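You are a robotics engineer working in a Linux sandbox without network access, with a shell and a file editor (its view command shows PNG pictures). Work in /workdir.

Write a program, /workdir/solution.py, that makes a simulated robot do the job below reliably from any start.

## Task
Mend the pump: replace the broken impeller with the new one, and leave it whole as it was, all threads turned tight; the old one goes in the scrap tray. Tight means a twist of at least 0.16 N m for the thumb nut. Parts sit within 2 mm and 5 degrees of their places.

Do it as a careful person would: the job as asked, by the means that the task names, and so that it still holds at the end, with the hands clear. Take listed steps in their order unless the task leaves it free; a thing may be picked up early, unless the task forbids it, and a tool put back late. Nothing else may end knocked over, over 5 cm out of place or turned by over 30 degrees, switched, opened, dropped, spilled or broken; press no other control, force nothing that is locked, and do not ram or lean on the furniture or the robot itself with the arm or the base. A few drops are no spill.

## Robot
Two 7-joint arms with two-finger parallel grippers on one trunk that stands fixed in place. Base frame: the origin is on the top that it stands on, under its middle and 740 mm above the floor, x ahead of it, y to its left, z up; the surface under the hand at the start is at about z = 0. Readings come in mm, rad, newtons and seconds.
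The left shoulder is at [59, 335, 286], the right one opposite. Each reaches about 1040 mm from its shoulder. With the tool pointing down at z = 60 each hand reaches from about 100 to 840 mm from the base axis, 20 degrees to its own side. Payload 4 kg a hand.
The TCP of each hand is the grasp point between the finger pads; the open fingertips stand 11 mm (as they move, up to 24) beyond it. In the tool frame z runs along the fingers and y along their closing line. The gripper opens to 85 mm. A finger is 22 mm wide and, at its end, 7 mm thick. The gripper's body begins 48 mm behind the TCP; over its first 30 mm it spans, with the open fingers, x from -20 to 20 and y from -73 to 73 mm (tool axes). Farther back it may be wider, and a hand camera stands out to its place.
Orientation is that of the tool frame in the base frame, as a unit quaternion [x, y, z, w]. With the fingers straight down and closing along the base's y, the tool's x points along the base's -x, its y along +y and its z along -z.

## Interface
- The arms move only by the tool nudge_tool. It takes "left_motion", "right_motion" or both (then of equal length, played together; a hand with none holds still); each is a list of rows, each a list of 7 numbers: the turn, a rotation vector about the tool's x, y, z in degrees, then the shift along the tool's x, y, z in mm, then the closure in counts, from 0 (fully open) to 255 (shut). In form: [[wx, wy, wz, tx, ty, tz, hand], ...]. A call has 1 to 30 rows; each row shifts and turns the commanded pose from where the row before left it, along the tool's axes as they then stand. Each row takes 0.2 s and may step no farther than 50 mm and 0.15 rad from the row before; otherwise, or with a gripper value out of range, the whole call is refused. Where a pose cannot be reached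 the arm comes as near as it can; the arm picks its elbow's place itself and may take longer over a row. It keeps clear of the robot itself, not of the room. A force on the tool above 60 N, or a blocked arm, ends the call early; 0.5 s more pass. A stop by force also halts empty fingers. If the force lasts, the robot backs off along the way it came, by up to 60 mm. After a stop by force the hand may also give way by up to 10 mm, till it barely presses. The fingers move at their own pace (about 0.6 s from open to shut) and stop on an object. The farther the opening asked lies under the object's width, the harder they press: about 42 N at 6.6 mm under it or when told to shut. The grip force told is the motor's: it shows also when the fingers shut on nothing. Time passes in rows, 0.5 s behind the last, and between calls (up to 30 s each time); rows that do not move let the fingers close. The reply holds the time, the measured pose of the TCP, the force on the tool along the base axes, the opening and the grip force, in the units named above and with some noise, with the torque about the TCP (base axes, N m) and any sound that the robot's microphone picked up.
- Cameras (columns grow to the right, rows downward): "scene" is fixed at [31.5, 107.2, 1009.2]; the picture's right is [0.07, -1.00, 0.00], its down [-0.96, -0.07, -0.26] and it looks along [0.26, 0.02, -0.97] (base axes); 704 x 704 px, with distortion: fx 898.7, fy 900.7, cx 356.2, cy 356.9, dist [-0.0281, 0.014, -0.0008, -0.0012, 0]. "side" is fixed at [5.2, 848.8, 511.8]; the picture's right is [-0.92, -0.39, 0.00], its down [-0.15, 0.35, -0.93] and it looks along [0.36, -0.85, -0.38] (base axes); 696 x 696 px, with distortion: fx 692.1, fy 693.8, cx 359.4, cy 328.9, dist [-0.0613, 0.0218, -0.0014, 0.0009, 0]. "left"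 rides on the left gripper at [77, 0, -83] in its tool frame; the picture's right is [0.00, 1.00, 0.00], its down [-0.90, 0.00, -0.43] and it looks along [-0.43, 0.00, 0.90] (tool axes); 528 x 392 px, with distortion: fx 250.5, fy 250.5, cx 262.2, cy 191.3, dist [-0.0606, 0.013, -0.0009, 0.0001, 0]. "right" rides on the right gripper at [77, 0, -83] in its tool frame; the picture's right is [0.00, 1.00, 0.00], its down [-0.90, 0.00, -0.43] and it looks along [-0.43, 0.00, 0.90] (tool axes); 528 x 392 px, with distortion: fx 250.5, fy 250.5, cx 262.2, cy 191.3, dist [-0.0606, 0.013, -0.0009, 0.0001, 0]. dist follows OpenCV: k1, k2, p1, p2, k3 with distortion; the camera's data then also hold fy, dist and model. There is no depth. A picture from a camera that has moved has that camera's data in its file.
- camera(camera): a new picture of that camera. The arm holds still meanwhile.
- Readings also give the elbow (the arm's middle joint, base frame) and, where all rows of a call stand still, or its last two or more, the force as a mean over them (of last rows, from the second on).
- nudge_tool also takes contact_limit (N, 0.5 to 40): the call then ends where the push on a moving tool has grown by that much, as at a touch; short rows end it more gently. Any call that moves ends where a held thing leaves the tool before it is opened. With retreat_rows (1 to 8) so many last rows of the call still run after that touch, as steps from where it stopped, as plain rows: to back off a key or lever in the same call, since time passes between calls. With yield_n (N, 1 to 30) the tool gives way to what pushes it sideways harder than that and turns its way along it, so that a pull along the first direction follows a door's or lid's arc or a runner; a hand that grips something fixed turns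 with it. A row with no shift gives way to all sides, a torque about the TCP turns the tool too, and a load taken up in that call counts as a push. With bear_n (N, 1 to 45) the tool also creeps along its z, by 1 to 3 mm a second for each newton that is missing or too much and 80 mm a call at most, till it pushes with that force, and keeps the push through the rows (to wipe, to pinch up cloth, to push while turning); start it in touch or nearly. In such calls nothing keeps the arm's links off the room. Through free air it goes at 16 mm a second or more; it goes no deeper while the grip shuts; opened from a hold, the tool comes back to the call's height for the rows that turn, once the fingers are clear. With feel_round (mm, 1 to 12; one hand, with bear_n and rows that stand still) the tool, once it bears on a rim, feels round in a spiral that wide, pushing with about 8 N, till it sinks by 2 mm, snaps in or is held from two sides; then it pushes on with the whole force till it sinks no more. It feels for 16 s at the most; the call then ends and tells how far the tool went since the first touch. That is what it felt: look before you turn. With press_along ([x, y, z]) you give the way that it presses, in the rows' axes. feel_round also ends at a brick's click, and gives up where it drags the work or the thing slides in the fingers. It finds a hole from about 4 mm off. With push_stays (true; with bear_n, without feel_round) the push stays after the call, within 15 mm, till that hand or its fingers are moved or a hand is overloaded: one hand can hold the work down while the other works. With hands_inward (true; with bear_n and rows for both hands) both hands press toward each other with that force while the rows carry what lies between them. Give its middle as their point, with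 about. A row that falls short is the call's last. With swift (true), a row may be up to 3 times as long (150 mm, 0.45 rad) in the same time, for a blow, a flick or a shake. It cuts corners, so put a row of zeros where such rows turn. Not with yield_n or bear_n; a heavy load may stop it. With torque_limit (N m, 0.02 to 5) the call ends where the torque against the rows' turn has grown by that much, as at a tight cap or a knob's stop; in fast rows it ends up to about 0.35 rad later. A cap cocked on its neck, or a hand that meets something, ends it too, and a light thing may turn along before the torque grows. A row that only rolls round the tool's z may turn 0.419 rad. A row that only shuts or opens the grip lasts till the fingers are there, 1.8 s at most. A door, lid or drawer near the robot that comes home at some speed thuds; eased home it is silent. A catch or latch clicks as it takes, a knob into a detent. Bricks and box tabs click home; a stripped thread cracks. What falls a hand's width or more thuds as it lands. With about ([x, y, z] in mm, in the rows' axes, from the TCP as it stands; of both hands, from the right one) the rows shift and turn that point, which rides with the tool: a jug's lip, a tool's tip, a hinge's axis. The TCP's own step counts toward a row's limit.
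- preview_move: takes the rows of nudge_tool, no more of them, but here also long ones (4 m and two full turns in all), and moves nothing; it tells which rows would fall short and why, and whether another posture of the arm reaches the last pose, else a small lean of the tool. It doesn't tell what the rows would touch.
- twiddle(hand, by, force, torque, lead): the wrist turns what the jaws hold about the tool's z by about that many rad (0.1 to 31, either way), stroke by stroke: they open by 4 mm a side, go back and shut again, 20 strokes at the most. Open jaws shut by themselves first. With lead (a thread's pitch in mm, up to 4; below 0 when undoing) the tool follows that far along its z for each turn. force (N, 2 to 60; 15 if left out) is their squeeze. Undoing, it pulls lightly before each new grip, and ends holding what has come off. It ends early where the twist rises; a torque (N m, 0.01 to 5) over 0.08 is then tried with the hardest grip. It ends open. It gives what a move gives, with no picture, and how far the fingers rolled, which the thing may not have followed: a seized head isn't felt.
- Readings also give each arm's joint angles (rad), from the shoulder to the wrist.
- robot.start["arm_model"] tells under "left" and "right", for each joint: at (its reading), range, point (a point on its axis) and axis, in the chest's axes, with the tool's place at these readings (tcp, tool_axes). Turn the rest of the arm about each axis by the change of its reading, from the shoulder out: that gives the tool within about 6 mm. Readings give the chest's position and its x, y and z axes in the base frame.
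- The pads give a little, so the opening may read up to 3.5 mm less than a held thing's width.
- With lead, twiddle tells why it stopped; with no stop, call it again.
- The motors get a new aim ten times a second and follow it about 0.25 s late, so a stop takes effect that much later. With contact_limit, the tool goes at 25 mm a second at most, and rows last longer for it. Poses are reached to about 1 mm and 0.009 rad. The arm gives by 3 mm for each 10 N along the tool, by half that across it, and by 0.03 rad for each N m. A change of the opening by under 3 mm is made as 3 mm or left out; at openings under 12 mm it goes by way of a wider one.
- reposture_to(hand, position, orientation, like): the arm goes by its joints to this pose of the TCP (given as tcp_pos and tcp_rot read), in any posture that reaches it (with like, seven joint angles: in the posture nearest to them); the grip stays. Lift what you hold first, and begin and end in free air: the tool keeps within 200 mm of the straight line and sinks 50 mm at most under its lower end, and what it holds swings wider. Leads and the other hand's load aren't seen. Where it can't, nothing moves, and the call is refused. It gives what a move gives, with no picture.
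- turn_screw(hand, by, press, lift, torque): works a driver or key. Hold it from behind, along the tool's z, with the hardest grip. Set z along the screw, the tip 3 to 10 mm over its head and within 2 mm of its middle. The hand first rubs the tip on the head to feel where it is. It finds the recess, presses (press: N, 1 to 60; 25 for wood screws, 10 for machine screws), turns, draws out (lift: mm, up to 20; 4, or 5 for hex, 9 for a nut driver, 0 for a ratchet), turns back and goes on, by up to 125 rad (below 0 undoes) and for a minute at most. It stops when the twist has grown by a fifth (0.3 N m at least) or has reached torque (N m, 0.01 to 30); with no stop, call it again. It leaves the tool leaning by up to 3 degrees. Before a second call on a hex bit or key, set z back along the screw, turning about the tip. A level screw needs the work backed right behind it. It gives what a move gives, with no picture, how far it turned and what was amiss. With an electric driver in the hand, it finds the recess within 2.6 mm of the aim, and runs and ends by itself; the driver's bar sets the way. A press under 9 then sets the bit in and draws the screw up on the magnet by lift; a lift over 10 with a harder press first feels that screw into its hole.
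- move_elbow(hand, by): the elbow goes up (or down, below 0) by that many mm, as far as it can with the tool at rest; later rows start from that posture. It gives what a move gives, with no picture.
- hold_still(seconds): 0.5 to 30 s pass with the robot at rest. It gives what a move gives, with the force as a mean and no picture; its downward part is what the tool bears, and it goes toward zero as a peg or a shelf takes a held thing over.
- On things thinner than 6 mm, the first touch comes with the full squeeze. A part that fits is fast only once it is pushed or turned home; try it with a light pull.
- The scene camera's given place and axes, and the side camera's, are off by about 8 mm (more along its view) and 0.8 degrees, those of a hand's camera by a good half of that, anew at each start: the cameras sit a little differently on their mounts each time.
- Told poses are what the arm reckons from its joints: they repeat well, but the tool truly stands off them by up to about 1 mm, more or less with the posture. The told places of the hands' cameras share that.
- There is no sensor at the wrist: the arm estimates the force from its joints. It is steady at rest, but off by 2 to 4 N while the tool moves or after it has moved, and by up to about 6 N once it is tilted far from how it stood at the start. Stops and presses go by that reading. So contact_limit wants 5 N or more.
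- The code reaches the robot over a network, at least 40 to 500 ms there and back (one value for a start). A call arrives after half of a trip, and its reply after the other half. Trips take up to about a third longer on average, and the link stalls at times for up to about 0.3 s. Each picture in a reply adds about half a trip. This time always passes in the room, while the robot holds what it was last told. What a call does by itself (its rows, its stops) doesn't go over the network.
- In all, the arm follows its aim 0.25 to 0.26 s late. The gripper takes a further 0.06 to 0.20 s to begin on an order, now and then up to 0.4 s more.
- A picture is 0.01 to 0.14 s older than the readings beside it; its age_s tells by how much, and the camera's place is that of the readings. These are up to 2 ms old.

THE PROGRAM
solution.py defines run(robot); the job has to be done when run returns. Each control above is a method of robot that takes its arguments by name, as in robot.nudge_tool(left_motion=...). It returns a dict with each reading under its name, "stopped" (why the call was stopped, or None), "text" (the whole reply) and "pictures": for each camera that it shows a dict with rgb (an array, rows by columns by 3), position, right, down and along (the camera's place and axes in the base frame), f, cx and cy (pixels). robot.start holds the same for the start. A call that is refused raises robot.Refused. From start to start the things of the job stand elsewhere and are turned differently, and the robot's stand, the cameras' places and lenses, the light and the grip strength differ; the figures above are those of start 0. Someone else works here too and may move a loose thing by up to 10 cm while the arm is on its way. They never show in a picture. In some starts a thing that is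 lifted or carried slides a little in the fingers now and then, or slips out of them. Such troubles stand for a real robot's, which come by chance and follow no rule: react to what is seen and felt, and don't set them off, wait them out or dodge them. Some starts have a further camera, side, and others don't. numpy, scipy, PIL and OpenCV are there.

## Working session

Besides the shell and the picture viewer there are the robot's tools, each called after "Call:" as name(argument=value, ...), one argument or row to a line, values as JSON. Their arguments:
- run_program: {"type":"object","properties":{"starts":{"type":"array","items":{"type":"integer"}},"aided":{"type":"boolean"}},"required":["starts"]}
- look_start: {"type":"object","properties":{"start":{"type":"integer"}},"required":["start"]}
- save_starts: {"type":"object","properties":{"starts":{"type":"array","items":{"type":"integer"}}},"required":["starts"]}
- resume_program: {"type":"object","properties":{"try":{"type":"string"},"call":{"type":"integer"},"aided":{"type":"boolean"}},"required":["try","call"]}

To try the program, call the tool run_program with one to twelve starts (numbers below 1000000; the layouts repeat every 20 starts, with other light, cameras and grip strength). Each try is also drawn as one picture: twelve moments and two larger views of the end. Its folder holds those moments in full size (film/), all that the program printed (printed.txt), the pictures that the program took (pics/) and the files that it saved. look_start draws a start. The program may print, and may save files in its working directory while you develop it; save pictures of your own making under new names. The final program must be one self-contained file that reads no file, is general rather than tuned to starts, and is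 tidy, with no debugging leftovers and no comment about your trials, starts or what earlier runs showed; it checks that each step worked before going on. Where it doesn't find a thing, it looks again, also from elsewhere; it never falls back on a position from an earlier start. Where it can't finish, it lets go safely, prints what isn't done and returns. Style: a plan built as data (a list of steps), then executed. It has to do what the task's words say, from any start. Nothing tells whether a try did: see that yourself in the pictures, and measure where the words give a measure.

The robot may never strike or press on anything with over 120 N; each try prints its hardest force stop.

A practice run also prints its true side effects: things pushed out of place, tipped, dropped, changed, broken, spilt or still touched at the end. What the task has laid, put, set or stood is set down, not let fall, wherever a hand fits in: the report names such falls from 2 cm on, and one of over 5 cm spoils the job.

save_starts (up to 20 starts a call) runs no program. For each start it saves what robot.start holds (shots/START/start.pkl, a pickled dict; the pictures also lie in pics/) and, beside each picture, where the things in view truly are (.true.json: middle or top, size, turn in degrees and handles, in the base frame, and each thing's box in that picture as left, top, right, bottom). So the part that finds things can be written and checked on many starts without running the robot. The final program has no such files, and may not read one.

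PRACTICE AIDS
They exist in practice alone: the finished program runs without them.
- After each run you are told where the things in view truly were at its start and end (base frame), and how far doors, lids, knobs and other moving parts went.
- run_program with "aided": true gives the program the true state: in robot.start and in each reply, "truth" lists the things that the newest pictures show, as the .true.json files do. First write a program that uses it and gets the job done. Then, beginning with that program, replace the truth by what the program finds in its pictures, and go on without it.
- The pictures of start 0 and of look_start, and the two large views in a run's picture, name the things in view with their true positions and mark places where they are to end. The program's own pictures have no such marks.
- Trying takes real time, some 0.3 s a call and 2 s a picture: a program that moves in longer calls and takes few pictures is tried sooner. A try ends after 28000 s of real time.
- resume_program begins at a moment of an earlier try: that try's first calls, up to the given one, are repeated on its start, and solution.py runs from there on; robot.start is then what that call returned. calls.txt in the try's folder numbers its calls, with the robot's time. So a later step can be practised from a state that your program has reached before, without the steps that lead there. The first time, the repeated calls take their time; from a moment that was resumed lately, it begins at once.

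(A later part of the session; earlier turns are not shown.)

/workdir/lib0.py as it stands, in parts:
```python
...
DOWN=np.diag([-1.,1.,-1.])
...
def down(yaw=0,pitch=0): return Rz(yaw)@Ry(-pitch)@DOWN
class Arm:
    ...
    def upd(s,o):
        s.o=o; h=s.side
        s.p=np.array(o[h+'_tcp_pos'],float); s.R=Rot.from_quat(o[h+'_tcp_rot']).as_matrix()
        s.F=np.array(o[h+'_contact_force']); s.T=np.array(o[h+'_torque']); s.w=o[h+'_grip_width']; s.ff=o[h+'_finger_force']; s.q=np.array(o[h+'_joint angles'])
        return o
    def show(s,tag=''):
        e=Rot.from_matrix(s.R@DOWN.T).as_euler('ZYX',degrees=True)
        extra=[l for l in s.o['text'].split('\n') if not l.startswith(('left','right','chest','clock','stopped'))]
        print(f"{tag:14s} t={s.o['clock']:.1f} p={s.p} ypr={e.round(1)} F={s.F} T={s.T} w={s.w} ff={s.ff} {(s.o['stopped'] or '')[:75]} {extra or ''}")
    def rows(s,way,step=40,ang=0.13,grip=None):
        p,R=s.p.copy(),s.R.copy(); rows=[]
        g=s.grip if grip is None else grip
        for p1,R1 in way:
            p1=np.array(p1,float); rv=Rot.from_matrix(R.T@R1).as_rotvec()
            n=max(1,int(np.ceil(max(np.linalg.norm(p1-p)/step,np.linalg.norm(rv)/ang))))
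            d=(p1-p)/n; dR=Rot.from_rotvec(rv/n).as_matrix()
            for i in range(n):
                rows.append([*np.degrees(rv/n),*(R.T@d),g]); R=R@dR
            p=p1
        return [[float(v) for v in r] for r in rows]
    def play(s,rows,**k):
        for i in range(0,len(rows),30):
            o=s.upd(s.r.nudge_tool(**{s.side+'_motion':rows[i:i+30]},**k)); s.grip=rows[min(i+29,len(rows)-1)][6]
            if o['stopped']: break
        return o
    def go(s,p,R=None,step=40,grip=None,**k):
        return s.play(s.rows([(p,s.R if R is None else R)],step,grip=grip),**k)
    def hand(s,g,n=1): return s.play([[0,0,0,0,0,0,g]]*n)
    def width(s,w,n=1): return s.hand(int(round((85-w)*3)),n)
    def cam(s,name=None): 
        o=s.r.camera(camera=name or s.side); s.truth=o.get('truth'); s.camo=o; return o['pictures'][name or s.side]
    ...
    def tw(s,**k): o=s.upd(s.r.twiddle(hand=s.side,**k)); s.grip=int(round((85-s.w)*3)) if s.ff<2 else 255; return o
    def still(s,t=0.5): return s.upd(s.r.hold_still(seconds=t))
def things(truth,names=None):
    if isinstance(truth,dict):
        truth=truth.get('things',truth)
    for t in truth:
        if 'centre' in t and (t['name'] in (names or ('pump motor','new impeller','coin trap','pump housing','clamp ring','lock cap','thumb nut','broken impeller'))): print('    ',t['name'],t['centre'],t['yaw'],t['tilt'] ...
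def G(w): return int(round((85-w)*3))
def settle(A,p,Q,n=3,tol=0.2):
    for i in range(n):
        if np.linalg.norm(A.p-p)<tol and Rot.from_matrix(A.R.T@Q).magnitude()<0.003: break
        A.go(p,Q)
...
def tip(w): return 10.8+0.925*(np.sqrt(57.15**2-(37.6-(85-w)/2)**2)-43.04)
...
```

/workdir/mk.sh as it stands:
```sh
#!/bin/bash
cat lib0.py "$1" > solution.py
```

```bash
cd /workdir; tail -2 runs/008_start0/calls.txt; python3 - <<'E'
s=open('lib0.py').read()
a=s.index("    def rows(s,way"); b=s.index("    def play(s")
s=s[:a]+'''    def rows(s,way,step=40,ang=0.13,grip=None):
        p,R=s.p.copy(),s.R.copy(); rows=[]
        g=s.grip if grip is None else grip
        for p1,R1 in way:
            p1=np.array(p1,float); p0,R0=p.copy(),R.copy(); rv=Rot.from_matrix(R.T@R1).as_rotvec()
            n=max(1,int(np.ceil(max(np.linalg.norm(p1-p)/step,np.linalg.norm(rv)/ang))))
            for i in range(1,n+1):
                d=np.round(R.T@(p0+(p1-p0)*i/n-p),1); w=np.round(Rot.from_matrix(R.T@R0@Rot.from_rotvec(rv*i/n).as_matrix()).as_rotvec(degrees=True),1)
                rows.append([*w,*d,g]); p=p+R@d; R=R@Rot.from_rotvec(w,degrees=True).as_matrix()
        return [[float(v) for v in r] for r in rows]
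'''+s[b:]
s+='''
def pick(R,xy,z,w,yaw,zs=200):
    R.go([*R.p[:2],zs]); R.go([*xy,zs],down(yaw),grip=G(w+10)); R.go([*xy,z+25]); R.cam(); R.go([*xy,z],step=4,contact_limit=8); R.hand(255); R.show('grip'); R.cam(); R.go([*xy,zs],step=20)
def insert(R,xy,z,zc,yaw,tag,zs=200,limit=6):
    R.go([*xy,zs],down(yaw)); R.go([*xy,zc+20]); R.cam(); R.go([*xy,zc+3],step=6); settle(R,np.array([*xy,zc+3]),down(yaw),2,0.35); R.show('hover'); R.cam()
    R.go([*xy,z-3],step=1.2,contact_limit=limit); R.show(tag+' %.1f'%z)
'''
open('lib0.py','w').write(s)
E
cat > e8.py <<'E'
def run(robot):
    L=Arm(robot,'left'); R=Arm(robot,'right')
    R.upd(robot.reposture_to(hand='right',position=[300,-130,250],orientation=list(Rot.from_matrix(down(-25)).as_quat()),like=[0.6,0.2,-0.2,2.0,0,0.9,1.6])); R.show('repost'); print(R.q)
    c=np.array([276,34.1])
    z=8+tip(46); pick(R,(408,-134),z,46,-25); insert(R,c,z+71,z+96,-43,'imp'); R.cam(); things(R.truth,['new impeller','pump motor'])
    R.width(53); R.go([*c,200]); R.cam(); things(R.truth,['new impeller','pump motor'])
    z=3+tip(16); pick(R,(330,-120),z,16,-43); insert(R,c,z+87,z+96,-43,'cap')
    for i in range(6):
        R.play([[0,0,0,0,0,0.5,255]]*2+[[0,0,0,0,0,0,255]]*2); R.show('push')
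        if 'click' in R.o['text']: break
    R.width(26); R.go([*c,200]); R.cam(); things(R.truth,['lock cap','pump motor'])
    z=26+tip(58); pick(R,(400.4,160.2),z,58,-43); insert(R,c,z+66,z+87,-43,'trap'); R.width(68); R.go([*c,200]); R.cam(); things(R.truth,['coin trap','pump motor'])
    z=47+tip(33); pick(R,(399.6,49.5),z,33,-43,230); insert(R,c,z+66,z+105,-43,'housing',230); R.width(44); R.go([*c,200]); R.cam(); things(R.truth,['pump housing','pump motor'])
    z=5.5+tip(41); pick(R,(170.5,169.9),z,41,-43); insert(R,c,z+109,z+127,-43,'ring'); R.width(52); R.go([*c,200]); R.cam(); things(R.truth,['clamp ring','pump motor'])
E
./mk.sh e8.py
```

```text
302 791.1 s camera
303 792.4 s nudge_tool
```

Call:
resume_program(
  try="008_start0",
  call=303,
  aided=true,
)

```text
start 0: the program ran to its end; ended at 933 s after 104 calls; force stops 0; side effects: none; picture: runs/010_start0/film.png
truly, at the start (base frame, mm): pump motor middle [275.0, 33.0, 61.0], turned -75.0 degrees; new impeller middle [408.0, -134.0, 8.0], turned -175.0 degrees; coin trap middle [275.0, 33.0, 86.0], turned -75.0 degrees; pump housing middle [279.0, 17.0, 97.0], turned -75.0 degrees; clamp ring middle [272.0, 44.0, 116.0], turned -75.0 degrees; lock cap middle [275.0, 33.0, 94.0], turned -75.0 degrees; thumb nut middle [324.0, 20.0, 123.0], turned -75.0 degrees; thumb nut middle [262.0, 83.0, 123.0], turned -75.0 degrees; thumb nut middle [239.0, -3.0, 123.0], turned -75.0 degrees; broken impeller middle [275.0, 33.0, 79.0], turned -75.0 degrees; scrap tray top [285.0, 196.0, 4.0], turned -89.0 degrees; pump leaflet middle [589.0, 240.0, 133.0], turned -90.0 degrees; crown middle [415.0, 290.0, 9.0], turned -90.0 degrees; small tier middle [310.0, 295.0, 12.0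], turned -90.0 degrees; scrap tray middle [285.0, 196.0, 11.0], turned -89.0 degrees; large tier middle [400.0, 410.0, 13.0], turned -90.0 degrees
truly, at the end (base frame, mm): pump motor middle [276.0, 34.0, 61.0], turned -73.0 degrees; new impeller middle [275.0, 34.0, 79.0], turned 167.0 degrees; coin trap middle [276.0, 35.0, 86.0], turned -73.0 degrees; pump housing middle [280.0, 19.0, 97.0], turned -74.0 degrees; clamp ring middle [272.0, 46.0, 117.0], turned -74.0 degrees; lock cap middle [276.0, 34.0, 94.0], turned -72.0 degrees; thumb nut middle [161.0, -129.0, 11.0], turned -20.0 degrees; thumb nut middle [121.0, -127.0, 11.0], turned -13.0 degrees; thumb nut middle [200.0, -130.0, 11.0], turned -75.0 degrees; broken impeller middle [285.0, 197.0, 12.0], turned -30.0 degrees; scrap tray top [285.0, 196.0, 4.0], turned -89.0 degrees; scrap tray middle [285.0, 196.0, 11.0], turned -89.0 degrees; pump leaflet middle [589.0, 240.0, 133.0], turned -90.0 degrees; crown middle [415.0, 290.0, 9.0], turned -90.0 degrees; small tier middle [310.0, 295.0, 12.0], turned -90.0 degrees; large tier middle [400.0, 410.0, 13.0], turned -90.0 degrees
  34.3 115.1] ypr=[-42.7   0.1  -0. ] F=[ 1.2 -0.4  2.9] T=[-0.06  0.16  0.21] w=16.0 ff=41.3  
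push           t=846.6 p=[276.1  34.4 115.1] ypr=[-42.7   0.1  -0. ] F=[ 0.9 -0.9  5. ] T=[-0.09  0.16  0.21] w=16.0 ff=41.4  
push           t=848.1 p=[276.2  34.4 115. ] ypr=[-42.7   0.1  -0. ] F=[ 0.6 -1.4  7.2] T=[-0.1   0.16  0.21] w=16.0 ff=41.4  
push           t=849.5 p=[276.3  34.4 114.9] ypr=[-42.6   0.1  -0. ] F=[ 0.2 -2.2  9.4] T=[-0.1   0.17  0.2 ] w=16.0 ff=41.9  
push           t=851.0 p=[276.5  34.  113.7] ypr=[-42.7  -0.   -0.1] F=[ 0.1 -3.5  9.8] T=[-0.22  0.22  0.27] w=16.0 ff=42.1  ['heard: snap']
push           t=852.5 p=[276.5  34.  113.5] ypr=[-42.7   0.   -0.3] F=[-0.1 -3.9 12.1] T=[-0.23  0.24  0.29] w=16.0 ff=41.8  
     pump motor [276.0, 34.0, 61.0] -73.0 0 [0.0, 121.0]
     lock cap [276.0, 34.0, 94.0] -72.0 0 [87.0, 100.0]
grip           t=863.4 p=[400.6 160.3  44.6] ypr=[-43.1  -0.3  -0. ] F=[ 0.3 -0.9 -1. ] T=[ 0.09 -0.17  0.14] w=57.7 ff=41.8  
hover          t=872.2 p=[277.1  33.5 134.1] ypr=[-42.6   0.1  -0.1] F=[-0.1 -0.5 -0.1] T=[ 0.02 -0.07  0.13] w=57.7 ff=41.6  
trap 110.9     t=877.5 p=[276.1  34.5 110.4] ypr=[-42.6  -0.   -0.1] F=[ 0.1 -1.5  5. ] T=[ 0.05 -0.06  0.25] w=57.7 ff=41.8  
     pump motor [276.0, 34.0, 61.0] -73.0 0 [0.0, 121.0]
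     coin trap [276.0, 35.0, 86.0] -73.0 0 [66.0, 105.0]
grip           t=888.6 p=[400.3  48.8  71.1] ypr=[-42.9   0.    0.1] F=[ 0.3 -0.6 -0.7] T=[ 0.06 -0.13  0.08] w=33.9 ff=41.6  
hover          t=896.8 p=[276.1  34.9 177.6] ypr=[-42.9  -0.2  -0.3] F=[ 0.7 -1.  -1. ] T=[ 0.24 -0.13  0.01] w=33.9 ff=42.1  
housing 135.8  t=906.0 p=[276.2  34.4 137.2] ypr=[-42.9  -0.3  -0.2] F=[ 0.4 -0.5  0.7] T=[ 0.17 -0.11  0.16] w=33.9 ff=42.1 stopped in row 8 (right hand): the force on the tool changed by as much as  
     pump motor [276.0, 34.0, 61.0] -73.0 0 [0.0, 121.0]
     pump housing [280.0, 19.0, 97.0] -74.0 0 [66.0, 127.0]
grip           t=916.4 p=[170.6 169.4  27.5] ypr=[-43.1   0.1  -0. ] F=[ 0.3 -1.1 -1.2] T=[ 0.15 -0.02  0.24] w=40.6 ff=42.4  
hover          t=924.9 p=[275.5  34.  156.6] ypr=[-43.    0.1  -0. ] F=[ 0.3 -1.6 -1.5] T=[ 0.28 -0.06  0.09] w=40.6 ff=41.4  
ring 136.3     t=930.1 p=[276.5  34.2 136.6] ypr=[-43.    0.1  -0. ] F=[ 0.2 -1.1  0.3] T=[ 0.13 -0.06  0.12] w=40.6 ff=41.8 stopped in row 20 (right hand): the force on the tool changed by as much as 
     pump motor [276.0, 34.0, 61.0] -73.0 0 [0.0, 121.0]
     clamp ring [272.0, 46.0, 117.0] -74.0 0 [109.0, 124.0]
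```

```bash
cd /workdir; head -20 runs/010*/printed.txt | cut -c1-190
```

```text
repost         t=796.5 p=[ 299.7 -130.3  250. ] ypr=[-25.   0.   0.] F=[-0.1 -0.4 -1.7] T=[ 0.09 -0.18  0.01] w=85.0 ff=0.0  
[ 0.22  0.1  -0.51  1.96  0.06  1.09  1.95]
grip           t=804.6 p=[ 408.4 -134.4   29. ] ypr=[-25.   -0.1   0.1] F=[ 0.  -0.7  0.2] T=[ 0.11 -0.17  0.16] w=46.0 ff=41.5  
hover          t=814.0 p=[276.9  34.7 127.5] ypr=[-43.2   0.3   0. ] F=[ 0.8 -0.2  0.1] T=[ 0.15 -0.05  0.11] w=46.0 ff=41.7  
imp 100.1      t=820.2 p=[275.8  33.7 100. ] ypr=[-42.7   0.1  -0. ] F=[ 1.2 -0.9  4.4] T=[0.01 0.02 0.16] w=46.0 ff=41.8  
     pump motor [276.0, 34.0, 61.0] -73.0 0 [0.0, 121.0]
     new impeller [275.0, 34.0, 79.0] 167.0 0 [71.0, 87.0]
     pump motor [276.0, 34.0, 61.0] -73.0 0 [0.0, 121.0]
     new impeller [275.0, 34.0, 79.0] 167.0 0 [71.0, 87.0]
grip           t=831.1 p=[ 330.7 -119.9   26.8] ypr=[-43.1  -0.2  -0.3] F=[ 0.5 -0.3  0.2] T=[ 0.05 -0.21  0.13] w=16.0 ff=41.9  
hover          t=840.0 p=[275.6  33.5 125.2] ypr=[-42.6   0.1  -0. ] F=[ 1.6 -0.3  0.5] T=[0.05 0.08 0.05] w=16.0 ff=42.2  
cap 113.8      t=843.7 p=[276.   34.3 115.2] ypr=[-42.7   0.1  -0. ] F=[ 1.2 -0.1  1.3] T=[-0.06  0.15  0.2 ] w=16.0 ff=42.3 stopped in row 13 (right hand): the force on the tool changed by 
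push           t=845.1 p=[276.1  34.3 115.1] ypr=[-42.7   0.1  -0. ] F=[ 1.2 -0.4  2.9] T=[-0.06  0.16  0.21] w=16.0 ff=41.3  
push           t=846.6 p=[276.1  34.4 115.1] ypr=[-42.7   0.1  -0. ] F=[ 0.9 -0.9  5. ] T=[-0.09  0.16  0.21] w=16.0 ff=41.4  
push           t=848.1 p=[276.2  34.4 115. ] ypr=[-42.7   0.1  -0. ] F=[ 0.6 -1.4  7.2] T=[-0.1   0.16  0.21] w=16.0 ff=41.4  
push           t=849.5 p=[276.3  34.4 114.9] ypr=[-42.6   0.1  -0. ] F=[ 0.2 -2.2  9.4] T=[-0.1   0.17  0.2 ] w=16.0 ff=41.9  
push           t=851.0 p=[276.5  34.  113.7] ypr=[-42.7  -0.   -0.1] F=[ 0.1 -3.5  9.8] T=[-0.22  0.22  0.27] w=16.0 ff=42.1  ['heard: snap']
push           t=852.5 p=[276.5  34.  113.5] ypr=[-42.7   0.   -0.3] F=[-0.1 -3.9 12.1] T=[-0.23  0.24  0.29] w=16.0 ff=41.8  
     pump motor [276.0, 34.0, 61.0] -73.0 0 [0.0, 121.0]
     lock cap [276.0, 34.0, 94.0] -72.0 0 [87.0, 100.0]
```

```bash
cd /workdir; tail -2 runs/010_start0/calls.txt; cat > e9.py <<'E'
def run(robot):
    L=Arm(robot,'left'); R=Arm(robot,'right')
    R.go([276,34,230],down(-90),grip=G(33)); print(R.q)
    for a,m in ((-22.5,4),(22.5,8),(-22.5,8),(15,6),(15,6),(-8,11)):
        R.play([[0,0,a,0,0,0,G(33)]]*m); R.show('roll'); print(R.q)
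    c=np.array([276,34.1])
    for k,(xy,ang) in enumerate((((200,-130),-133),((161,-129),-13))):
        s=c+51.5*np.array([np.cos(np.radians(ang)),np.sin(np.radians(ang))])
        z=10+tip(24); pick(R,xy,z,24,-20); insert(R,s,z+119,z+121,-20,'nut')
        R.cam(); things(R.truth,['thumb nut'])
        R.play([[0,0,0,0,0,1.5,255]]+[[0,0,10,0,0,0,255]]*4+[[0,0,20,0,0,0.1,255]]*6); R.show('first'); print(R.q)
        R.play([[0,0,0,0,0,-3,255]]+[[0,0,0,0,0,0,255]]*2); R.show('pull'); R.play([[0,0,0,0,0,2,255]])
        R.play([[0,0,0,0,0,0,G(33)]]+[[0,0,-20,0,0,0,G(33)]]*8); R.cam(); things(R.truth,['thumb nut'])
        for i in range(14):
            R.play([[0,0,0,0,0,0,255]]+[[0,0,20,0,0,0.1*(j%2),255] for j in range(8)],torque_limit=0.12); R.show('stroke')
            if R.o['stopped']: print(R.o['stopped']); break
            R.play([[0,0,0,0,0,0,G(33)]]+[[0,0,-20,0,0,0,G(33)]]*8)
        R.cam(); things(R.truth,['thumb nut','pump motor','clamp ring'])
        R.width(33); R.go(R.p,down(-40))
        R.tw(by=6.28,force=40,torque=0.25,lead=1.0); R.show('tw')
        R.cam(); things(R.truth,['thumb nut','pump motor','clamp ring'])
E
./mk.sh e9.py
```

```text
406 932.4 s nudge_tool
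407 932.6 s camera
```

Call:
resume_program(
  try="010_start0",
  call=407,
  aided=true,
)

```text
start 0: the program ran to its end; ended at 1094 s after 73 calls; force stops 0; side effects: none; picture: runs/011_start0/film.png
truly, at the start (base frame, mm): pump motor middle [275.0, 33.0, 61.0], turned -75.0 degrees; new impeller middle [408.0, -134.0, 8.0], turned -175.0 degrees; coin trap middle [275.0, 33.0, 86.0], turned -75.0 degrees; pump housing middle [279.0, 17.0, 97.0], turned -75.0 degrees; clamp ring middle [272.0, 44.0, 116.0], turned -75.0 degrees; lock cap middle [275.0, 33.0, 94.0], turned -75.0 degrees; thumb nut middle [324.0, 20.0, 123.0], turned -75.0 degrees; thumb nut middle [262.0, 83.0, 123.0], turned -75.0 degrees; thumb nut middle [239.0, -3.0, 123.0], turned -75.0 degrees; broken impeller middle [275.0, 33.0, 79.0], turned -75.0 degrees; scrap tray top [285.0, 196.0, 4.0], turned -89.0 degrees; pump leaflet middle [589.0, 240.0, 133.0], turned -90.0 degrees; crown middle [415.0, 290.0, 9.0], turned -90.0 degrees; small tier middle [310.0, 295.0, 12.0], turned -90.0 degrees; scrap tray middle [285.0, 196.0, 11.0], turned -89.0 degrees; large tier middle [400.0, 410.0, 13.0], turned -90.0 degrees
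truly, at the end (base frame, mm): pump motor middle [275.0, 34.0, 61.0], turned -73.0 degrees; new impeller middle [275.0, 33.0, 79.0], turned 167.0 degrees; coin trap middle [275.0, 33.0, 86.0], turned -72.0 degrees; pump housing middle [279.0, 18.0, 97.0], turned -73.0 degrees; clamp ring middle [272.0, 44.0, 117.0], turned -73.0 degrees; lock cap middle [275.0, 34.0, 94.0], turned -72.0 degrees; thumb nut middle [161.0, -129.0, 11.0], turned -20.0 degrees; thumb nut middle [121.0, -127.0, 11.0], turned -13.0 degrees; thumb nut middle [241.0, -4.0, 128.0], turned 112.0 degrees; broken impeller middle [285.0, 197.0, 12.0], turned -30.0 degrees; scrap tray top [285.0, 196.0, 4.0], turned -89.0 degrees; wheel disc middle [290.0, -295.0, 16.0], turned 14.0 degrees; pump leaflet middle [589.0, 240.0, 133.0], turned -90.0 degrees; crown middle [415.0, 290.0, 9.0], turned -90.0 degrees; large tier middle [400.0, 410.0, 13.0], turned -90.0 degrees; small tier middle [310.0, 295.0, 12.0], turned -90.0 degrees
20.0 0 [0.0, 21.0]
     thumb nut [121.0, -127.0, 11.0] -13.0 0 [0.0, 21.0]
     thumb nut [241.0, -4.0, 128.0] 112.0 0 [117.0, 138.0]
grip           t=1015.5 p=[ 164.2 -124.2   79.5] ypr=[-1.1  0.1 -0.1] F=[ 0.7 -0.2  0.5] T=[ 0.03 -0.18  0.22] w=0.0 ff=33.6  
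hover          t=1023.3 p=[ 172.3 -118.   199.4] ypr=[-2.4  0.1 -0.1] F=[ 0.4 -0.6 -1.3] T=[ 0.06 -0.06  0.09] w=0.0 ff=33.6  
nut 152.4      t=1063.3 p=[ 172.3 -118.   199.4] ypr=[-2.4  0.1 -0.1] F=[ 0.4 -0.8 -1.5] T=[ 0.07 -0.05  0.11] w=0.0 ff=34.1  
     thumb nut [161.0, -129.0, 11.0] -20.0 0 [0.0, 21.0]
     thumb nut [121.0, -127.0, 11.0] -13.0 0 [0.0, 21.0]
     thumb nut [241.0, -4.0, 128.0] 112.0 0 [117.0, 138.0]
first          t=1064.7 p=[ 172.4 -118.1  198.3] ypr=[-2.4  0.1 -0.1] F=[ 0.8 -0.4 -1.5] T=[0.05 0.   0.13] w=0.0 ff=33.5  
[ 2.29  0.82  2.08  2.29 -0.7   1.39 -3.06]
pull           t=1066.0 p=[ 172.2 -118.   200.8] ypr=[-2.4  0.1 -0.1] F=[ 1.1 -0.5 -1.7] T=[0.05 0.04 0.12] w=0.0 ff=34.1  
     thumb nut [161.0, -129.0, 11.0] -20.0 0 [0.0, 21.0]
     thumb nut [121.0, -127.0, 11.0] -13.0 0 [0.0, 21.0]
     thumb nut [241.0, -4.0, 128.0] 112.0 0 [117.0, 138.0]
stroke         t=1073.6 p=[ 172.9 -118.2  198.9] ypr=[-2.6 -0.1  0.2] F=[ 1.  -0.3  0.2] T=[ 0.09 -0.04  0.1 ] w=0.0 ff=33.5  
stroke         t=1080.0 p=[ 172.6 -118.2  198.5] ypr=[-2.6  0.1 -0.2] F=[ 0.6 -1.3 -1. ] T=[ 0.2  -0.03  0.1 ] w=0.0 ff=34.0  
stroke         t=1085.8 p=[ 172.6 -117.8  198.3] ypr=[99.4  0.1 -0.2] F=[ 0.5  0.2 -1.2] T=[-0.02 -0.12  0.09] w=0.0 ff=33.8 stopped in row 5 (right hand): the torque grew by the amount asked; the com 
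stopped in row 5 (right hand): the torque grew by the amount asked; the commanded pose is now the measured one
     pump motor [275.0, 34.0, 61.0] -73.0 0 [0.0, 121.0]
     clamp ring [272.0, 44.0, 117.0] -73.0 0 [109.0, 124.0]
     thumb nut [161.0, -129.0, 11.0] -20.0 0 [0.0, 21.0]
     thumb nut [121.0, -127.0, 11.0] -13.0 0 [0.0, 21.0]
     thumb nut [241.0, -4.0, 128.0] 112.0 0 [117.0, 138.0]
tw             t=1093.4 p=[ 172.4 -118.2  198.4] ypr=[-1.5 -0.1  0.1] F=[ 0.1 -1.8 -1.1] T=[ 0.31 -0.12  0.12] w=0.0 ff=33.4 the jaws are shut, and hold nothing ['fingers rolled: 0.0', 'strokes: 0']
     pump motor [275.0, 34.0, 61.0] -73.0 0 [0.0, 121.0]
     clamp ring [272.0, 44.0, 117.0] -73.0 0 [109.0, 124.0]
     thumb nut [161.0, -129.0, 11.0] -20.0 0 [0.0, 21.0]
     thumb nut [121.0, -127.0, 11.0] -13.0 0 [0.0, 21.0]
     thumb nut [241.0, -4.0, 128.0] 112.0 0 [117.0, 138.0]
```

```bash
cd /workdir; head -52 runs/011*/printed.txt | cut -c1-190
```

```text
[ 0.79  0.37 -0.34  1.69  0.14  1.1   0.41]
roll           t=936.8 p=[276.7  33.7 229.9] ypr=[ 0.3 -0.1  0.1] F=[ 0.8 -1.9 -0.2] T=[ 0.2  -0.04  0.09] w=32.8 ff=0.0  
[ 0.24  0.85 -1.51  1.67  0.85  1.46  1.3 ]
roll           t=939.7 p=[275.1  33.9 230.1] ypr=[-179.9    0.    -0.2] F=[ 0.3 -2.6 -1.9] T=[ 0.43 -0.02  0.07] w=32.8 ff=0.0  
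[ 1.66  0.43  0.9   1.72 -0.37  1.16 -0.66]
roll           t=942.8 p=[275.8  34.5 230.1] ypr=[ 0.1 -0.3 -0.1] F=[ 0.4 -0.2 -0.3] T=[ 0.01 -0.1   0.18] w=32.8 ff=0.1  
[ 0.25  0.84 -1.5   1.67  0.85  1.46  1.3 ]
roll           t=944.6 p=[275.5  34.3 229.8] ypr=[-90.3  -0.2   0. ] F=[ 0.8 -1.3 -1.2] T=[ 0.12 -0.03  0.1 ] w=32.8 ff=0.1  
[ 0.8   0.37 -0.32  1.68  0.13  1.11  0.41]
roll           t=946.6 p=[275.6  34.3 229.8] ypr=[180.    0.1   0. ] F=[ 1.5  0.2 -0.3] T=[-0.07  0.13  0.12] w=32.8 ff=0.1  
[ 1.66  0.44  0.9   1.72 -0.37  1.17 -0.66]
roll           t=949.5 p=[275.7  34.  230.1] ypr=[-91.8   0.1   0.4] F=[ 1.4 -0.2 -0.5] T=[0.09 0.12 0.09] w=32.8 ff=0.1  
[ 1.4   0.36  0.49  1.71 -0.18  1.11  0.69]
grip           t=958.0 p=[ 199.6 -129.8   34.1] ypr=[-19.9   0.2  -0. ] F=[ 0.9 -1.1  0.8] T=[0.1  0.01 0.19] w=24.2 ff=41.8  
hover          t=966.5 p=[240.9  -3.3 157.2] ypr=[-20.4   0.1  -0.4] F=[ 1.3 -0.1 -0.6] T=[-0.08  0.06  0.19] w=24.2 ff=42.6  
nut 152.4      t=968.6 p=[240.7  -3.8 153. ] ypr=[-20.4   0.1  -0.4] F=[ 1.8 -0.8 -0.5] T=[0.09 0.14 0.14] w=24.2 ff=41.7 stopped in row 6 (right hand): the force on the tool changed by as m
     thumb nut [161.0, -129.0, 11.0] -20.0 0 [0.0, 21.0]
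     thumb nut [121.0, -127.0, 11.0] -13.0 0 [0.0, 21.0]
     thumb nut [241.0, -4.0, 129.0] -75.0 0 [119.0, 140.0]
first          t=972.2 p=[240.9  -4.  152.4] ypr=[179.5  -0.2   0.1] F=[ 0.4 -1.5  2.8] T=[0.16 0.   0.09] w=23.8 ff=41.9  
[ 1.95  0.71  1.39  2.01 -0.79  1.13 -0.22]
pull           t=973.4 p=[240.8  -4.  152.4] ypr=[179.7  -0.1   0.1] F=[ 1.  -0.6 -3.4] T=[ 0.2  -0.02  0.04] w=23.8 ff=42.6  
     thumb nut [161.0, -129.0, 11.0] -20.0 0 [0.0, 21.0]
     thumb nut [121.0, -127.0, 11.0] -13.0 0 [0.0, 21.0]
     thumb nut [241.0, -4.0, 129.0] 126.0 0 [119.0, 140.0]
stroke         t=979.2 p=[240.7  -4.  152. ] ypr=[-34.2   0.3  -0.3] F=[-0.4 -1.2 -1. ] T=[ 0.21 -0.22  0.1 ] w=24.2 ff=41.6 stopped in row 3 (right hand): the torque grew by the amount aske
stopped in row 3 (right hand): the torque grew by the amount asked; the commanded pose is now the measured one
     pump motor [275.0, 34.0, 61.0] -73.0 0 [0.0, 121.0]
     clamp ring [272.0, 44.0, 117.0] -73.0 0 [109.0, 124.0]
     thumb nut [161.0, -129.0, 11.0] -20.0 0 [0.0, 21.0]
     thumb nut [121.0, -127.0, 11.0] -13.0 0 [0.0, 21.0]
     thumb nut [241.0, -4.0, 129.0] 112.0 0 [118.0, 140.0]
tw             t=1004.7 p=[240.5  -3.8 151. ] ypr=[140.1  -0.2  -0.2] F=[ 0.9 -1.7  0.8] T=[ 0.3  -0.1   0.11] w=35.5 ff=0.2  ['fingers rolled: 6.283', 'strokes: 3']
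     pump motor [275.0, 34.0, 61.0] -73.0 0 [0.0, 121.0]
     clamp ring [272.0, 44.0, 117.0] -73.0 0 [109.0, 124.0]
     thumb nut [161.0, -129.0, 11.0] -20.0 0 [0.0, 21.0]
     thumb nut [121.0, -127.0, 11.0] -13.0 0 [0.0, 21.0]
     thumb nut [241.0, -4.0, 128.0] 112.0 0 [117.0, 138.0]
grip           t=1015.5 p=[ 164.2 -124.2   79.5] ypr=[-1.1  0.1 -0.1] F=[ 0.7 -0.2  0.5] T=[ 0.03 -0.18  0.22] w=0.0 ff=33.6  
hover          t=1023.3 p=[ 172.3 -118.   199.4] ypr=[-2.4  0.1 -0.1] F=[ 0.4 -0.6 -1.3] T=[ 0.06 -0.06  0.09] w=0.0 ff=33.6  
nut 152.4      t=1063.3 p=[ 172.3 -118.   199.4] ypr=[-2.4  0.1 -0.1] F=[ 0.4 -0.8 -1.5] T=[ 0.07 -0.05  0.11] w=0.0 ff=34.1  
     thumb nut [161.0, -129.0, 11.0] -20.0 0 [0.0, 21.0]
     thumb nut [121.0, -127.0, 11.0] -13.0 0 [0.0, 21.0]
     thumb nut [241.0, -4.0, 128.0] 112.0 0 [117.0, 138.0]
first          t=1064.7 p=[ 172.4 -118.1  198.3] ypr=[-2.4  0.1 -0.1] F=[ 0.8 -0.4 -1.5] T=[0.05 0.   0.13] w=0.0 ff=33.5  
[ 2.29  0.82  2.08  2.29 -0.7   1.39 -3.06]
pull           t=1066.0 p=[ 172.2 -118.   200.8] ypr=[-2.4  0.1 -0.1] F=[ 1.1 -0.5 -1.7] T=[0.05 0.04 0.12] w=0.0 ff=34.1  
     thumb nut [161.0, -129.0, 11.0] -20.0 0 [0.0, 21.0]
     thumb nut [121.0, -127.0, 11.0] -13.0 0 [0.0, 21.0]
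     thumb nut [241.0, -4.0, 128.0] 112.0 0 [117.0, 138.0]
stroke         t=1073.6 p=[ 172.9 -118.2  198.9] ypr=[-2.6 -0.1  0.2] F=[ 1.  -0.3  0.2] T=[ 0.09 -0.04  0.1 ] w=0.0 ff=33.5  
stroke         t=1080.0 p=[ 172.6 -118.2  198.5] ypr=[-2.6  0.1 -0.2] F=[ 0.6 -1.3 -1. ] T=[ 0.2  -0.03  0.1 ] w=0.0 ff=34.0  
```

```bash
cd /workdir; grep -n twiddle runs/011_start0/calls.txt; cat >> lib0.py <<'E'
def yaw_of(R): 
    y=Rot.from_matrix(R@DOWN.T).as_euler('ZYX',degrees=True)[0]; return (y+270)%360-270
def turn(A,y):
    y0=yaw_of(A.R); n=int(np.ceil(abs(y-y0)/20))
    if n: A.play([[0,0,round(-(y-y0)/n,1),0,0,0,A.grip]]*n)
E
cat > e10.py <<'E'
def run(robot):
    L=Arm(robot,'left'); R=Arm(robot,'right')
    def spin(n):
        for i in range(n):
            R.play([[0,0,0,0,0,0,255]]+[[0,0,20.6,0,0,0.1*(j%2==0),255] for j in range(7)]+[[0,0,0,0,0,0,G(33)]]+[[0,0,-20.6,0,0,0,G(33)]]*7,torque_limit=0.4); R.show('stroke')
            if R.o['stopped']: print(R.o['stopped']); break
    def tighten(tq):
        for i in range(6):
            R.tw(by=2.5,force=20,torque=tq,lead=1.0); R.show('tw'); R.cam(); things(R.truth,['thumb nut'])
            turn(R,-20)
            if R.w>0 and 'fingers rolled: 2.5' not in last(): break
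    hist=[]
    tw=R.tw
    def tw2(**k): o=tw(**k); hist.append(o['text']); return o
    R.tw=tw2
    last=lambda: hist[-1]
    turn(R,-20); R.show('start'); print(R.q)
    spin(9); R.cam(); things(R.truth,['thumb nut','pump motor','clamp ring'])
    tighten(0.22); things(R.truth,['pump motor','clamp ring'])
    R.hand(255); R.still(); R.show('grip')
    for i in range(6):
        R.play([[0,0,0.5,0,0,0,255]]*2+[[0,0,0,0,0,0,255]]*2); R.show('twist')
    R.width(33); R.cam(); things(R.truth,['thumb nut','pump motor','clamp ring'])
E
./mk.sh e10.py
```

```text
27:27 78.9 s twiddle
28:28 117.9 s twiddle
30:30 157.4 s twiddle
32:32 196.6 s twiddle
34:34 235.8 s twiddle
36:36 274.9 s twiddle
38:38 283.6 s twiddle
66:66 400.7 s twiddle
91:91 517.7 s twiddle
441:441 1004.7 s twiddle
479:479 1093.4 s twiddle
```

Call:
resume_program(
  try="011_start0",
  call=441,
  aided=true,
)

```text
start 0: the program ran to its end; ended at 1081 s after 24 calls; force stops 0; side effects: none; picture: runs/012_start0/film.png
truly, at the start (base frame, mm): pump motor middle [275.0, 33.0, 61.0], turned -75.0 degrees; new impeller middle [408.0, -134.0, 8.0], turned -175.0 degrees; coin trap middle [275.0, 33.0, 86.0], turned -75.0 degrees; pump housing middle [279.0, 17.0, 97.0], turned -75.0 degrees; clamp ring middle [272.0, 44.0, 116.0], turned -75.0 degrees; lock cap middle [275.0, 33.0, 94.0], turned -75.0 degrees; thumb nut middle [324.0, 20.0, 123.0], turned -75.0 degrees; thumb nut middle [262.0, 83.0, 123.0], turned -75.0 degrees; thumb nut middle [239.0, -3.0, 123.0], turned -75.0 degrees; broken impeller middle [275.0, 33.0, 79.0], turned -75.0 degrees; scrap tray top [285.0, 196.0, 4.0], turned -89.0 degrees; pump leaflet middle [589.0, 240.0, 133.0], turned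 -90.0 degrees; crown middle [415.0, 290.0, 9.0], turned -90.0 degrees; small tier middle [310.0, 295.0, 12.0], turned -90.0 degrees; scrap tray middle [285.0, 196.0, 11.0], turned -89.0 degrees; large tier middle [400.0, 410.0, 13.0], turned -90.0 degrees
truly, at the end (base frame, mm): pump motor middle [275.0, 34.0, 61.0], turned -73.0 degrees; coin trap middle [275.0, 33.0, 86.0], turned -72.0 degrees; pump housing middle [279.0, 18.0, 97.0], turned -73.0 degrees; clamp ring middle [271.0, 44.0, 117.0], turned -73.0 degrees; thumb nut middle [161.0, -129.0, 11.0], turned -20.0 degrees; thumb nut middle [121.0, -127.0, 11.0], turned -13.0 degrees; thumb nut middle [240.0, -4.0, 124.0], turned 131.0 degrees; broken impeller middle [285.0, 197.0, 12.0], turned -30.0 degrees; scrap tray top [285.0, 196.0, 4.0], turned -89.0 degrees; scrap tray middle [285.0, 196.0, 11.0], turned -89.0 degrees; pump leaflet middle [589.0, 240.0, 133.0], turned -90.0 degrees; crown middle [415.0, 290.0, 9.0], turned -90.0 degrees; wheel disc middle [290.0, -295.0, 16.0], turned 14.0 degrees; large tier middle [400.0, 410.0, 13.0], turned -90.0 degrees; small tier middle [310.0, 295.0, 12.0], turned -90.0 degrees; switch knob middle [220.0, 315.0, 9.0], turned -20.0 degrees
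F=[ 0.5 -0.3  0.1] T=[ 0.03 -0.18  0.1 ] w=33.1 ff=0.0  
stroke         t=1040.1 p=[241.5  -3.8 148.9] ypr=[-19.8   0.    0.2] F=[ 0.7 -2.4  1.1] T=[ 0.33 -0.04  0.11] w=32.8 ff=0.0  
stroke         t=1045.5 p=[241.6  -3.8 148.4] ypr=[-19.8   0.1   0.3] F=[-0.1 -0.8  0.1] T=[ 0.1  -0.16  0.17] w=33.1 ff=0.1  
stroke         t=1050.8 p=[241.   -3.5 147.7] ypr=[-19.8   0.2   0.4] F=[ 0.5 -1.2  1.4] T=[ 0.17 -0.02  0.21] w=33.1 ff=0.1  
stroke         t=1056.1 p=[241.2  -3.3 147.4] ypr=[-19.6   0.1   0.6] F=[ 0.2 -2.1 -0.8] T=[ 0.39 -0.12  0.14] w=33.5 ff=0.1  
     pump motor [275.0, 34.0, 61.0] -73.0 0 [0.0, 121.0]
     clamp ring [271.0, 44.0, 117.0] -73.0 0 [109.0, 124.0]
     thumb nut [161.0, -129.0, 11.0] -20.0 0 [0.0, 21.0]
     thumb nut [121.0, -127.0, 11.0] -13.0 0 [0.0, 21.0]
     thumb nut [240.0, -4.0, 124.0] -80.0 0 [114.0, 135.0]
tw             t=1065.0 p=[239.5  -3.8 147.3] ypr=[-163.     0.1   -0.2] F=[ 1.5  0.7 -0.8] T=[-0.01  0.1   0.05] w=35.5 ff=0.0  ['fingers rolled: 2.496', 'strokes: 2']
     thumb nut [161.0, -129.0, 11.0] -20.0 0 [0.0, 21.0]
     thumb nut [121.0, -127.0, 11.0] -13.0 0 [0.0, 21.0]
     thumb nut [240.0, -4.0, 124.0] 137.0 0 [114.0, 135.0]
     pump motor [275.0, 34.0, 61.0] -73.0 0 [0.0, 121.0]
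     clamp ring [271.0, 44.0, 117.0] -73.0 0 [109.0, 124.0]
grip           t=1070.3 p=[240.3  -3.7 147. ] ypr=[-20.1   0.2  -0. ] F=[-0.1  0.  -0.8] T=[-0.25 -0.1  -0.04] w=23.8 ff=42.0  
twist          t=1071.8 p=[240.3  -3.7 147. ] ypr=[-20.6   0.2  -0. ] F=[-0.1  0.8 -1. ] T=[-0.24 -0.15  0.  ] w=23.8 ff=41.8  
twist          t=1073.2 p=[240.3  -3.7 147. ] ypr=[-21.8   0.2   0.1] F=[ 0.3  0.8 -0.6] T=[-0.17 -0.08  0.09] w=23.8 ff=41.7  
twist          t=1074.7 p=[240.3  -3.7 147. ] ypr=[-22.7   0.2   0.1] F=[ 0.5  0.8 -0.8] T=[-0.17 -0.11  0.1 ] w=23.8 ff=42.1  
twist          t=1076.2 p=[240.3  -3.8 147. ] ypr=[-23.9   0.2   0.1] F=[ 0.3  0.7 -1.1] T=[-0.14 -0.15  0.11] w=23.8 ff=41.8  
twist          t=1077.6 p=[240.3  -3.8 147. ] ypr=[-24.7   0.2   0.1] F=[ 0.2  0.6 -1. ] T=[-0.16 -0.15  0.17] w=23.8 ff=42.5  
twist          t=1079.1 p=[240.3  -3.8 147. ] ypr=[-25.7   0.2   0.1] F=[ 0.3  0.6 -0.9] T=[-0.07 -0.16  0.11] w=23.8 ff=41.6  
     pump motor [275.0, 34.0, 61.0] -73.0 0 [0.0, 121.0]
     clamp ring [271.0, 44.0, 117.0] -73.0 0 [109.0, 124.0]
     thumb nut [161.0, -129.0, 11.0] -20.0 0 [0.0, 21.0]
     thumb nut [121.0, -127.0, 11.0] -13.0 0 [0.0, 21.0]
     thumb nut [240.0, -4.0, 124.0] 131.0 0 [114.0, 135.0]
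```

```bash
cd /workdir; head -42 runs/012*/printed.txt | grep -v "11.0\]" | cut -c1-250
```

```text
start          t=1008.0 p=[241.6  -3.7 151.2] ypr=[-19.7   0.1   0.5] F=[ 0.1 -0.1 -1. ] T=[ 0.03 -0.13  0.08] w=35.5 ff=0.1  
[ 0.21  0.96 -1.54  1.96  1.01  1.32  0.7 ]
stroke         t=1013.3 p=[241.2  -3.4 150.4] ypr=[-19.8   0.2   0.4] F=[ 0.3 -0.4  0. ] T=[ 0.03 -0.16  0.16] w=33.1 ff=0.0  
stroke         t=1018.5 p=[241.1  -3.7 150.2] ypr=[-19.8   0.1   0.1] F=[ 0.8 -1.1  0. ] T=[ 0.24 -0.01  0.06] w=33.5 ff=0.0  
stroke         t=1024.0 p=[241.8  -3.7 150.5] ypr=[-19.5   0.3   0.3] F=[ 1.3 -1.4 -0.9] T=[ 0.12 -0.04  0.17] w=32.8 ff=0.2  
stroke         t=1029.5 p=[241.1  -3.2 149.2] ypr=[-19.9   0.2   0.5] F=[ 1.8 -0.7  0.4] T=[0.01 0.05 0.16] w=33.1 ff=0.1  
stroke         t=1034.8 p=[242.2  -3.1 149.2] ypr=[-19.6   0.2   0.4] F=[ 0.5 -0.3  0.1] T=[ 0.03 -0.18  0.1 ] w=33.1 ff=0.0  
stroke         t=1040.1 p=[241.5  -3.8 148.9] ypr=[-19.8   0.    0.2] F=[ 0.7 -2.4  1.1] T=[ 0.33 -0.04  0.11] w=32.8 ff=0.0  
stroke         t=1045.5 p=[241.6  -3.8 148.4] ypr=[-19.8   0.1   0.3] F=[-0.1 -0.8  0.1] T=[ 0.1  -0.16  0.17] w=33.1 ff=0.1  
stroke         t=1050.8 p=[241.   -3.5 147.7] ypr=[-19.8   0.2   0.4] F=[ 0.5 -1.2  1.4] T=[ 0.17 -0.02  0.21] w=33.1 ff=0.1  
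stroke         t=1056.1 p=[241.2  -3.3 147.4] ypr=[-19.6   0.1   0.6] F=[ 0.2 -2.1 -0.8] T=[ 0.39 -0.12  0.14] w=33.5 ff=0.1  
     pump motor [275.0, 34.0, 61.0] -73.0 0 [0.0, 121.0]
     clamp ring [271.0, 44.0, 117.0] -73.0 0 [109.0, 124.0]
     thumb nut [240.0, -4.0, 124.0] -80.0 0 [114.0, 135.0]
tw             t=1065.0 p=[239.5  -3.8 147.3] ypr=[-163.     0.1   -0.2] F=[ 1.5  0.7 -0.8] T=[-0.01  0.1   0.05] w=35.5 ff=0.0  ['fingers rolled: 2.496', 'strokes: 2']
     thumb nut [240.0, -4.0, 124.0] 137.0 0 [114.0, 135.0]
     pump motor [275.0, 34.0, 61.0] -73.0 0 [0.0, 121.0]
     clamp ring [271.0, 44.0, 117.0] -73.0 0 [109.0, 124.0]
grip           t=1070.3 p=[240.3  -3.7 147. ] ypr=[-20.1   0.2  -0. ] F=[-0.1  0.  -0.8] T=[-0.25 -0.1  -0.04] w=23.8 ff=42.0  
twist          t=1071.8 p=[240.3  -3.7 147. ] ypr=[-20.6   0.2  -0. ] F=[-0.1  0.8 -1. ] T=[-0.24 -0.15  0.  ] w=23.8 ff=41.8  
twist          t=1073.2 p=[240.3  -3.7 147. ] ypr=[-21.8   0.2   0.1] F=[ 0.3  0.8 -0.6] T=[-0.17 -0.08  0.09] w=23.8 ff=41.7  
twist          t=1074.7 p=[240.3  -3.7 147. ] ypr=[-22.7   0.2   0.1] F=[ 0.5  0.8 -0.8] T=[-0.17 -0.11  0.1 ] w=23.8 ff=42.1  
twist          t=1076.2 p=[240.3  -3.8 147. ] ypr=[-23.9   0.2   0.1] F=[ 0.3  0.7 -1.1] T=[-0.14 -0.15  0.11] w=23.8 ff=41.8  
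twist          t=1077.6 p=[240.3  -3.8 147. ] ypr=[-24.7   0.2   0.1] F=[ 0.2  0.6 -1. ] T=[-0.16 -0.15  0.17] w=23.8 ff=42.5  
twist          t=1079.1 p=[240.3  -3.8 147. ] ypr=[-25.7   0.2   0.1] F=[ 0.3  0.6 -0.9] T=[-0.07 -0.16  0.11] w=23.8 ff=41.6  
     pump motor [275.0, 34.0, 61.0] -73.0 0 [0.0, 121.0]
     clamp ring [271.0, 44.0, 117.0] -73.0 0 [109.0, 124.0]
     thumb nut [240.0, -4.0, 124.0] 131.0 0 [114.0, 135.0]
```

```bash
cd /workdir; tail -2 runs/012_start0/calls.txt; cat > e10.py <<'E'
def run(robot):
    L=Arm(robot,'left'); R=Arm(robot,'right')
    def tighten(tq):
        for i in range(5):
            o=R.tw(by=2.5,force=20,torque=tq,lead=1.0); R.show('tw'); print(o['stopped'], {k:v for k,v in o.items() if not k.startswith(('left','right','chest','text','truth','pic'))}); R.cam(); things(R.truth,['thumb nut','pump motor','clamp ring'])
            turn(R,-20)
            if o['stopped']: break
    tighten(0.22)
    R.hand(255); R.still(); R.show('grip')
    for i in range(8):
        R.play([[0,0,0.5,0,0,0,255]]*2+[[0,0,0,0,0,0,255]]*2); R.show('twist')
    R.width(33); R.cam(); things(R.truth,['thumb nut','pump motor','clamp ring'])
    tighten(0.3)
E
./mk.sh e10.py
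```

```text
464 1080.2 s nudge_tool
465 1080.4 s camera
```

Call:
resume_program(
  try="012_start0",
  call=465,
  aided=true,
)

```text
start 0: the program ran to its end; ended at 1178 s after 30 calls; force stops 0; side effects: none; picture: runs/013_start0/film.png
truly, at the start (base frame, mm): pump motor middle [275.0, 33.0, 61.0], turned -75.0 degrees; new impeller middle [408.0, -134.0, 8.0], turned -175.0 degrees; coin trap middle [275.0, 33.0, 86.0], turned -75.0 degrees; pump housing middle [279.0, 17.0, 97.0], turned -75.0 degrees; clamp ring middle [272.0, 44.0, 116.0], turned -75.0 degrees; lock cap middle [275.0, 33.0, 94.0], turned -75.0 degrees; thumb nut middle [324.0, 20.0, 123.0], turned -75.0 degrees; thumb nut middle [262.0, 83.0, 123.0], turned -75.0 degrees; thumb nut middle [239.0, -3.0, 123.0], turned -75.0 degrees; broken impeller middle [275.0, 33.0, 79.0], turned -75.0 degrees; scrap tray top [285.0, 196.0, 4.0], turned -89.0 degrees; pump leaflet middle [589.0, 240.0, 133.0], turned -90.0 degrees; crown middle [415.0, 290.0, 9.0], turned -90.0 degrees; small tier middle [310.0, 295.0, 12.0], turned -90.0 degrees; scrap tray middle [285.0, 196.0, 11.0], turned -89.0 degrees; large tier middle [400.0, 410.0, 13.0], turned -90.0 degrees
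truly, at the end (base frame, mm): pump motor middle [274.0, 33.0, 61.0], turned -73.0 degrees; coin trap middle [274.0, 33.0, 86.0], turned -72.0 degrees; pump housing middle [279.0, 17.0, 97.0], turned -74.0 degrees; clamp ring middle [270.0, 44.0, 122.0], turned -72.0 degrees; thumb nut middle [161.0, -129.0, 11.0], turned -20.0 degrees; thumb nut middle [121.0, -127.0, 11.0], turned -13.0 degrees; thumb nut middle [240.0, -4.0, 122.0], turned -156.0 degrees; broken impeller middle [285.0, 197.0, 12.0], turned -30.0 degrees; scrap tray top [285.0, 196.0, 4.0], turned -89.0 degrees; scrap tray middle [285.0, 196.0, 11.0], turned -89.0 degrees; pump leaflet middle [589.0, 240.0, 133.0], turned -90.0 degrees; crown middle [415.0, 290.0, 9.0], turned -90.0 degrees; wheel disc middle [290.0, -295.0, 16.0], turned 14.0 degrees; large tier middle [400.0, 410.0, 13.0], turned -90.0 degrees; small tier middle [310.0, 295.0, 12.0], turned -90.0 degrees; switch knob middle [220.0, 315.0, 9.0], turned -20.0 degrees
e twist at the wrist rose to the torque asked for', 'clock': 1146.5, 'fingers rolled': 1.99, 'strokes': 3}
     pump motor [274.0, 34.0, 61.0] -73.0 0 [0.0, 121.0]
     clamp ring [270.0, 43.0, 122.0] -72.0 8 [105.0, 139.0]
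     thumb nut [161.0, -129.0, 11.0] -20.0 0 [0.0, 21.0]
     thumb nut [121.0, -127.0, 11.0] -13.0 0 [0.0, 21.0]
     thumb nut [240.0, -4.0, 122.0] -155.0 0 [112.0, 133.0]
grip           t=1150.6 p=[240.2  -4.4 145.2] ypr=[-20.    0.2   0.3] F=[ 0.9 -1.9  0.6] T=[-0.03  0.01  0.15] w=23.0 ff=41.9  
twist          t=1152.1 p=[240.2  -4.4 145.2] ypr=[-20.6   0.1   0.3] F=[ 1.3 -1.2 -0.2] T=[-0.03 -0.04  0.17] w=23.0 ff=41.7  
twist          t=1153.5 p=[240.2  -4.4 145.2] ypr=[-21.9   0.2   0.3] F=[ 1.6 -1.1 -0.2] T=[0.03 0.1  0.16] w=23.0 ff=41.3  
twist          t=1155.0 p=[240.1  -4.4 145.2] ypr=[-22.8   0.2   0.3] F=[ 1.5 -1.   0.3] T=[0.1  0.06 0.43] w=23.0 ff=41.8  
twist          t=1156.5 p=[240.1  -4.4 145.1] ypr=[-23.4   0.1   0.3] F=[ 1.6 -0.8 -0.1] T=[0.08 0.1  0.45] w=23.0 ff=41.9  
twist          t=1157.9 p=[240.1  -4.4 145.1] ypr=[-24.2   0.2   0.2] F=[ 1.8 -1.4  0.5] T=[0.13 0.14 0.49] w=23.0 ff=41.5  
twist          t=1159.4 p=[240.   -4.4 145.1] ypr=[-25.5   0.1   0.2] F=[ 1.7 -0.8  0.1] T=[0.13 0.21 0.59] w=23.8 ff=42.5  
twist          t=1160.8 p=[240.   -4.3 145.1] ypr=[-26.2   0.2   0.2] F=[ 1.6 -1.1  0.3] T=[0.13 0.11 0.59] w=23.8 ff=41.9  
twist          t=1162.3 p=[239.8  -4.2 145.3] ypr=[-27.2   0.1   0.2] F=[ 1.6 -1.2  0.2] T=[0.12 0.14 0.53] w=23.8 ff=41.6  
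     pump motor [274.0, 33.0, 61.0] -73.0 0 [0.0, 121.0]
     clamp ring [270.0, 44.0, 122.0] -72.0 8 [105.0, 139.0]
     thumb nut [161.0, -129.0, 11.0] -20.0 0 [0.0, 21.0]
     thumb nut [121.0, -127.0, 11.0] -13.0 0 [0.0, 21.0]
     thumb nut [240.0, -4.0, 122.0] -157.0 0 [112.0, 133.0]
tw             t=1176.5 p=[239.4  -3.7 145.1] ypr=[-54.8   0.3  -0. ] F=[ 2.  -1.2  0.1] T=[0.14 0.16 0.28] w=35.1 ff=0.1 the twist at the wrist rose to the torque asked for ['fingers rolled: 0.401', 'strokes: 2']
the twist at the wrist rose to the torque asked for {'stopped': 'the twist at the wrist rose to the torque asked for', 'clock': 1176.5, 'fingers rolled': 0.401, 'strokes': 2}
     pump motor [274.0, 33.0, 61.0] -73.0 0 [0.0, 121.0]
     clamp ring [270.0, 44.0, 122.0] -72.0 8 [105.0, 139.0]
     thumb nut [161.0, -129.0, 11.0] -20.0 0 [0.0, 21.0]
     thumb nut [121.0, -127.0, 11.0] -13.0 0 [0.0, 21.0]
     thumb nut [240.0, -4.0, 122.0] -156.0 0 [112.0, 133.0]
```

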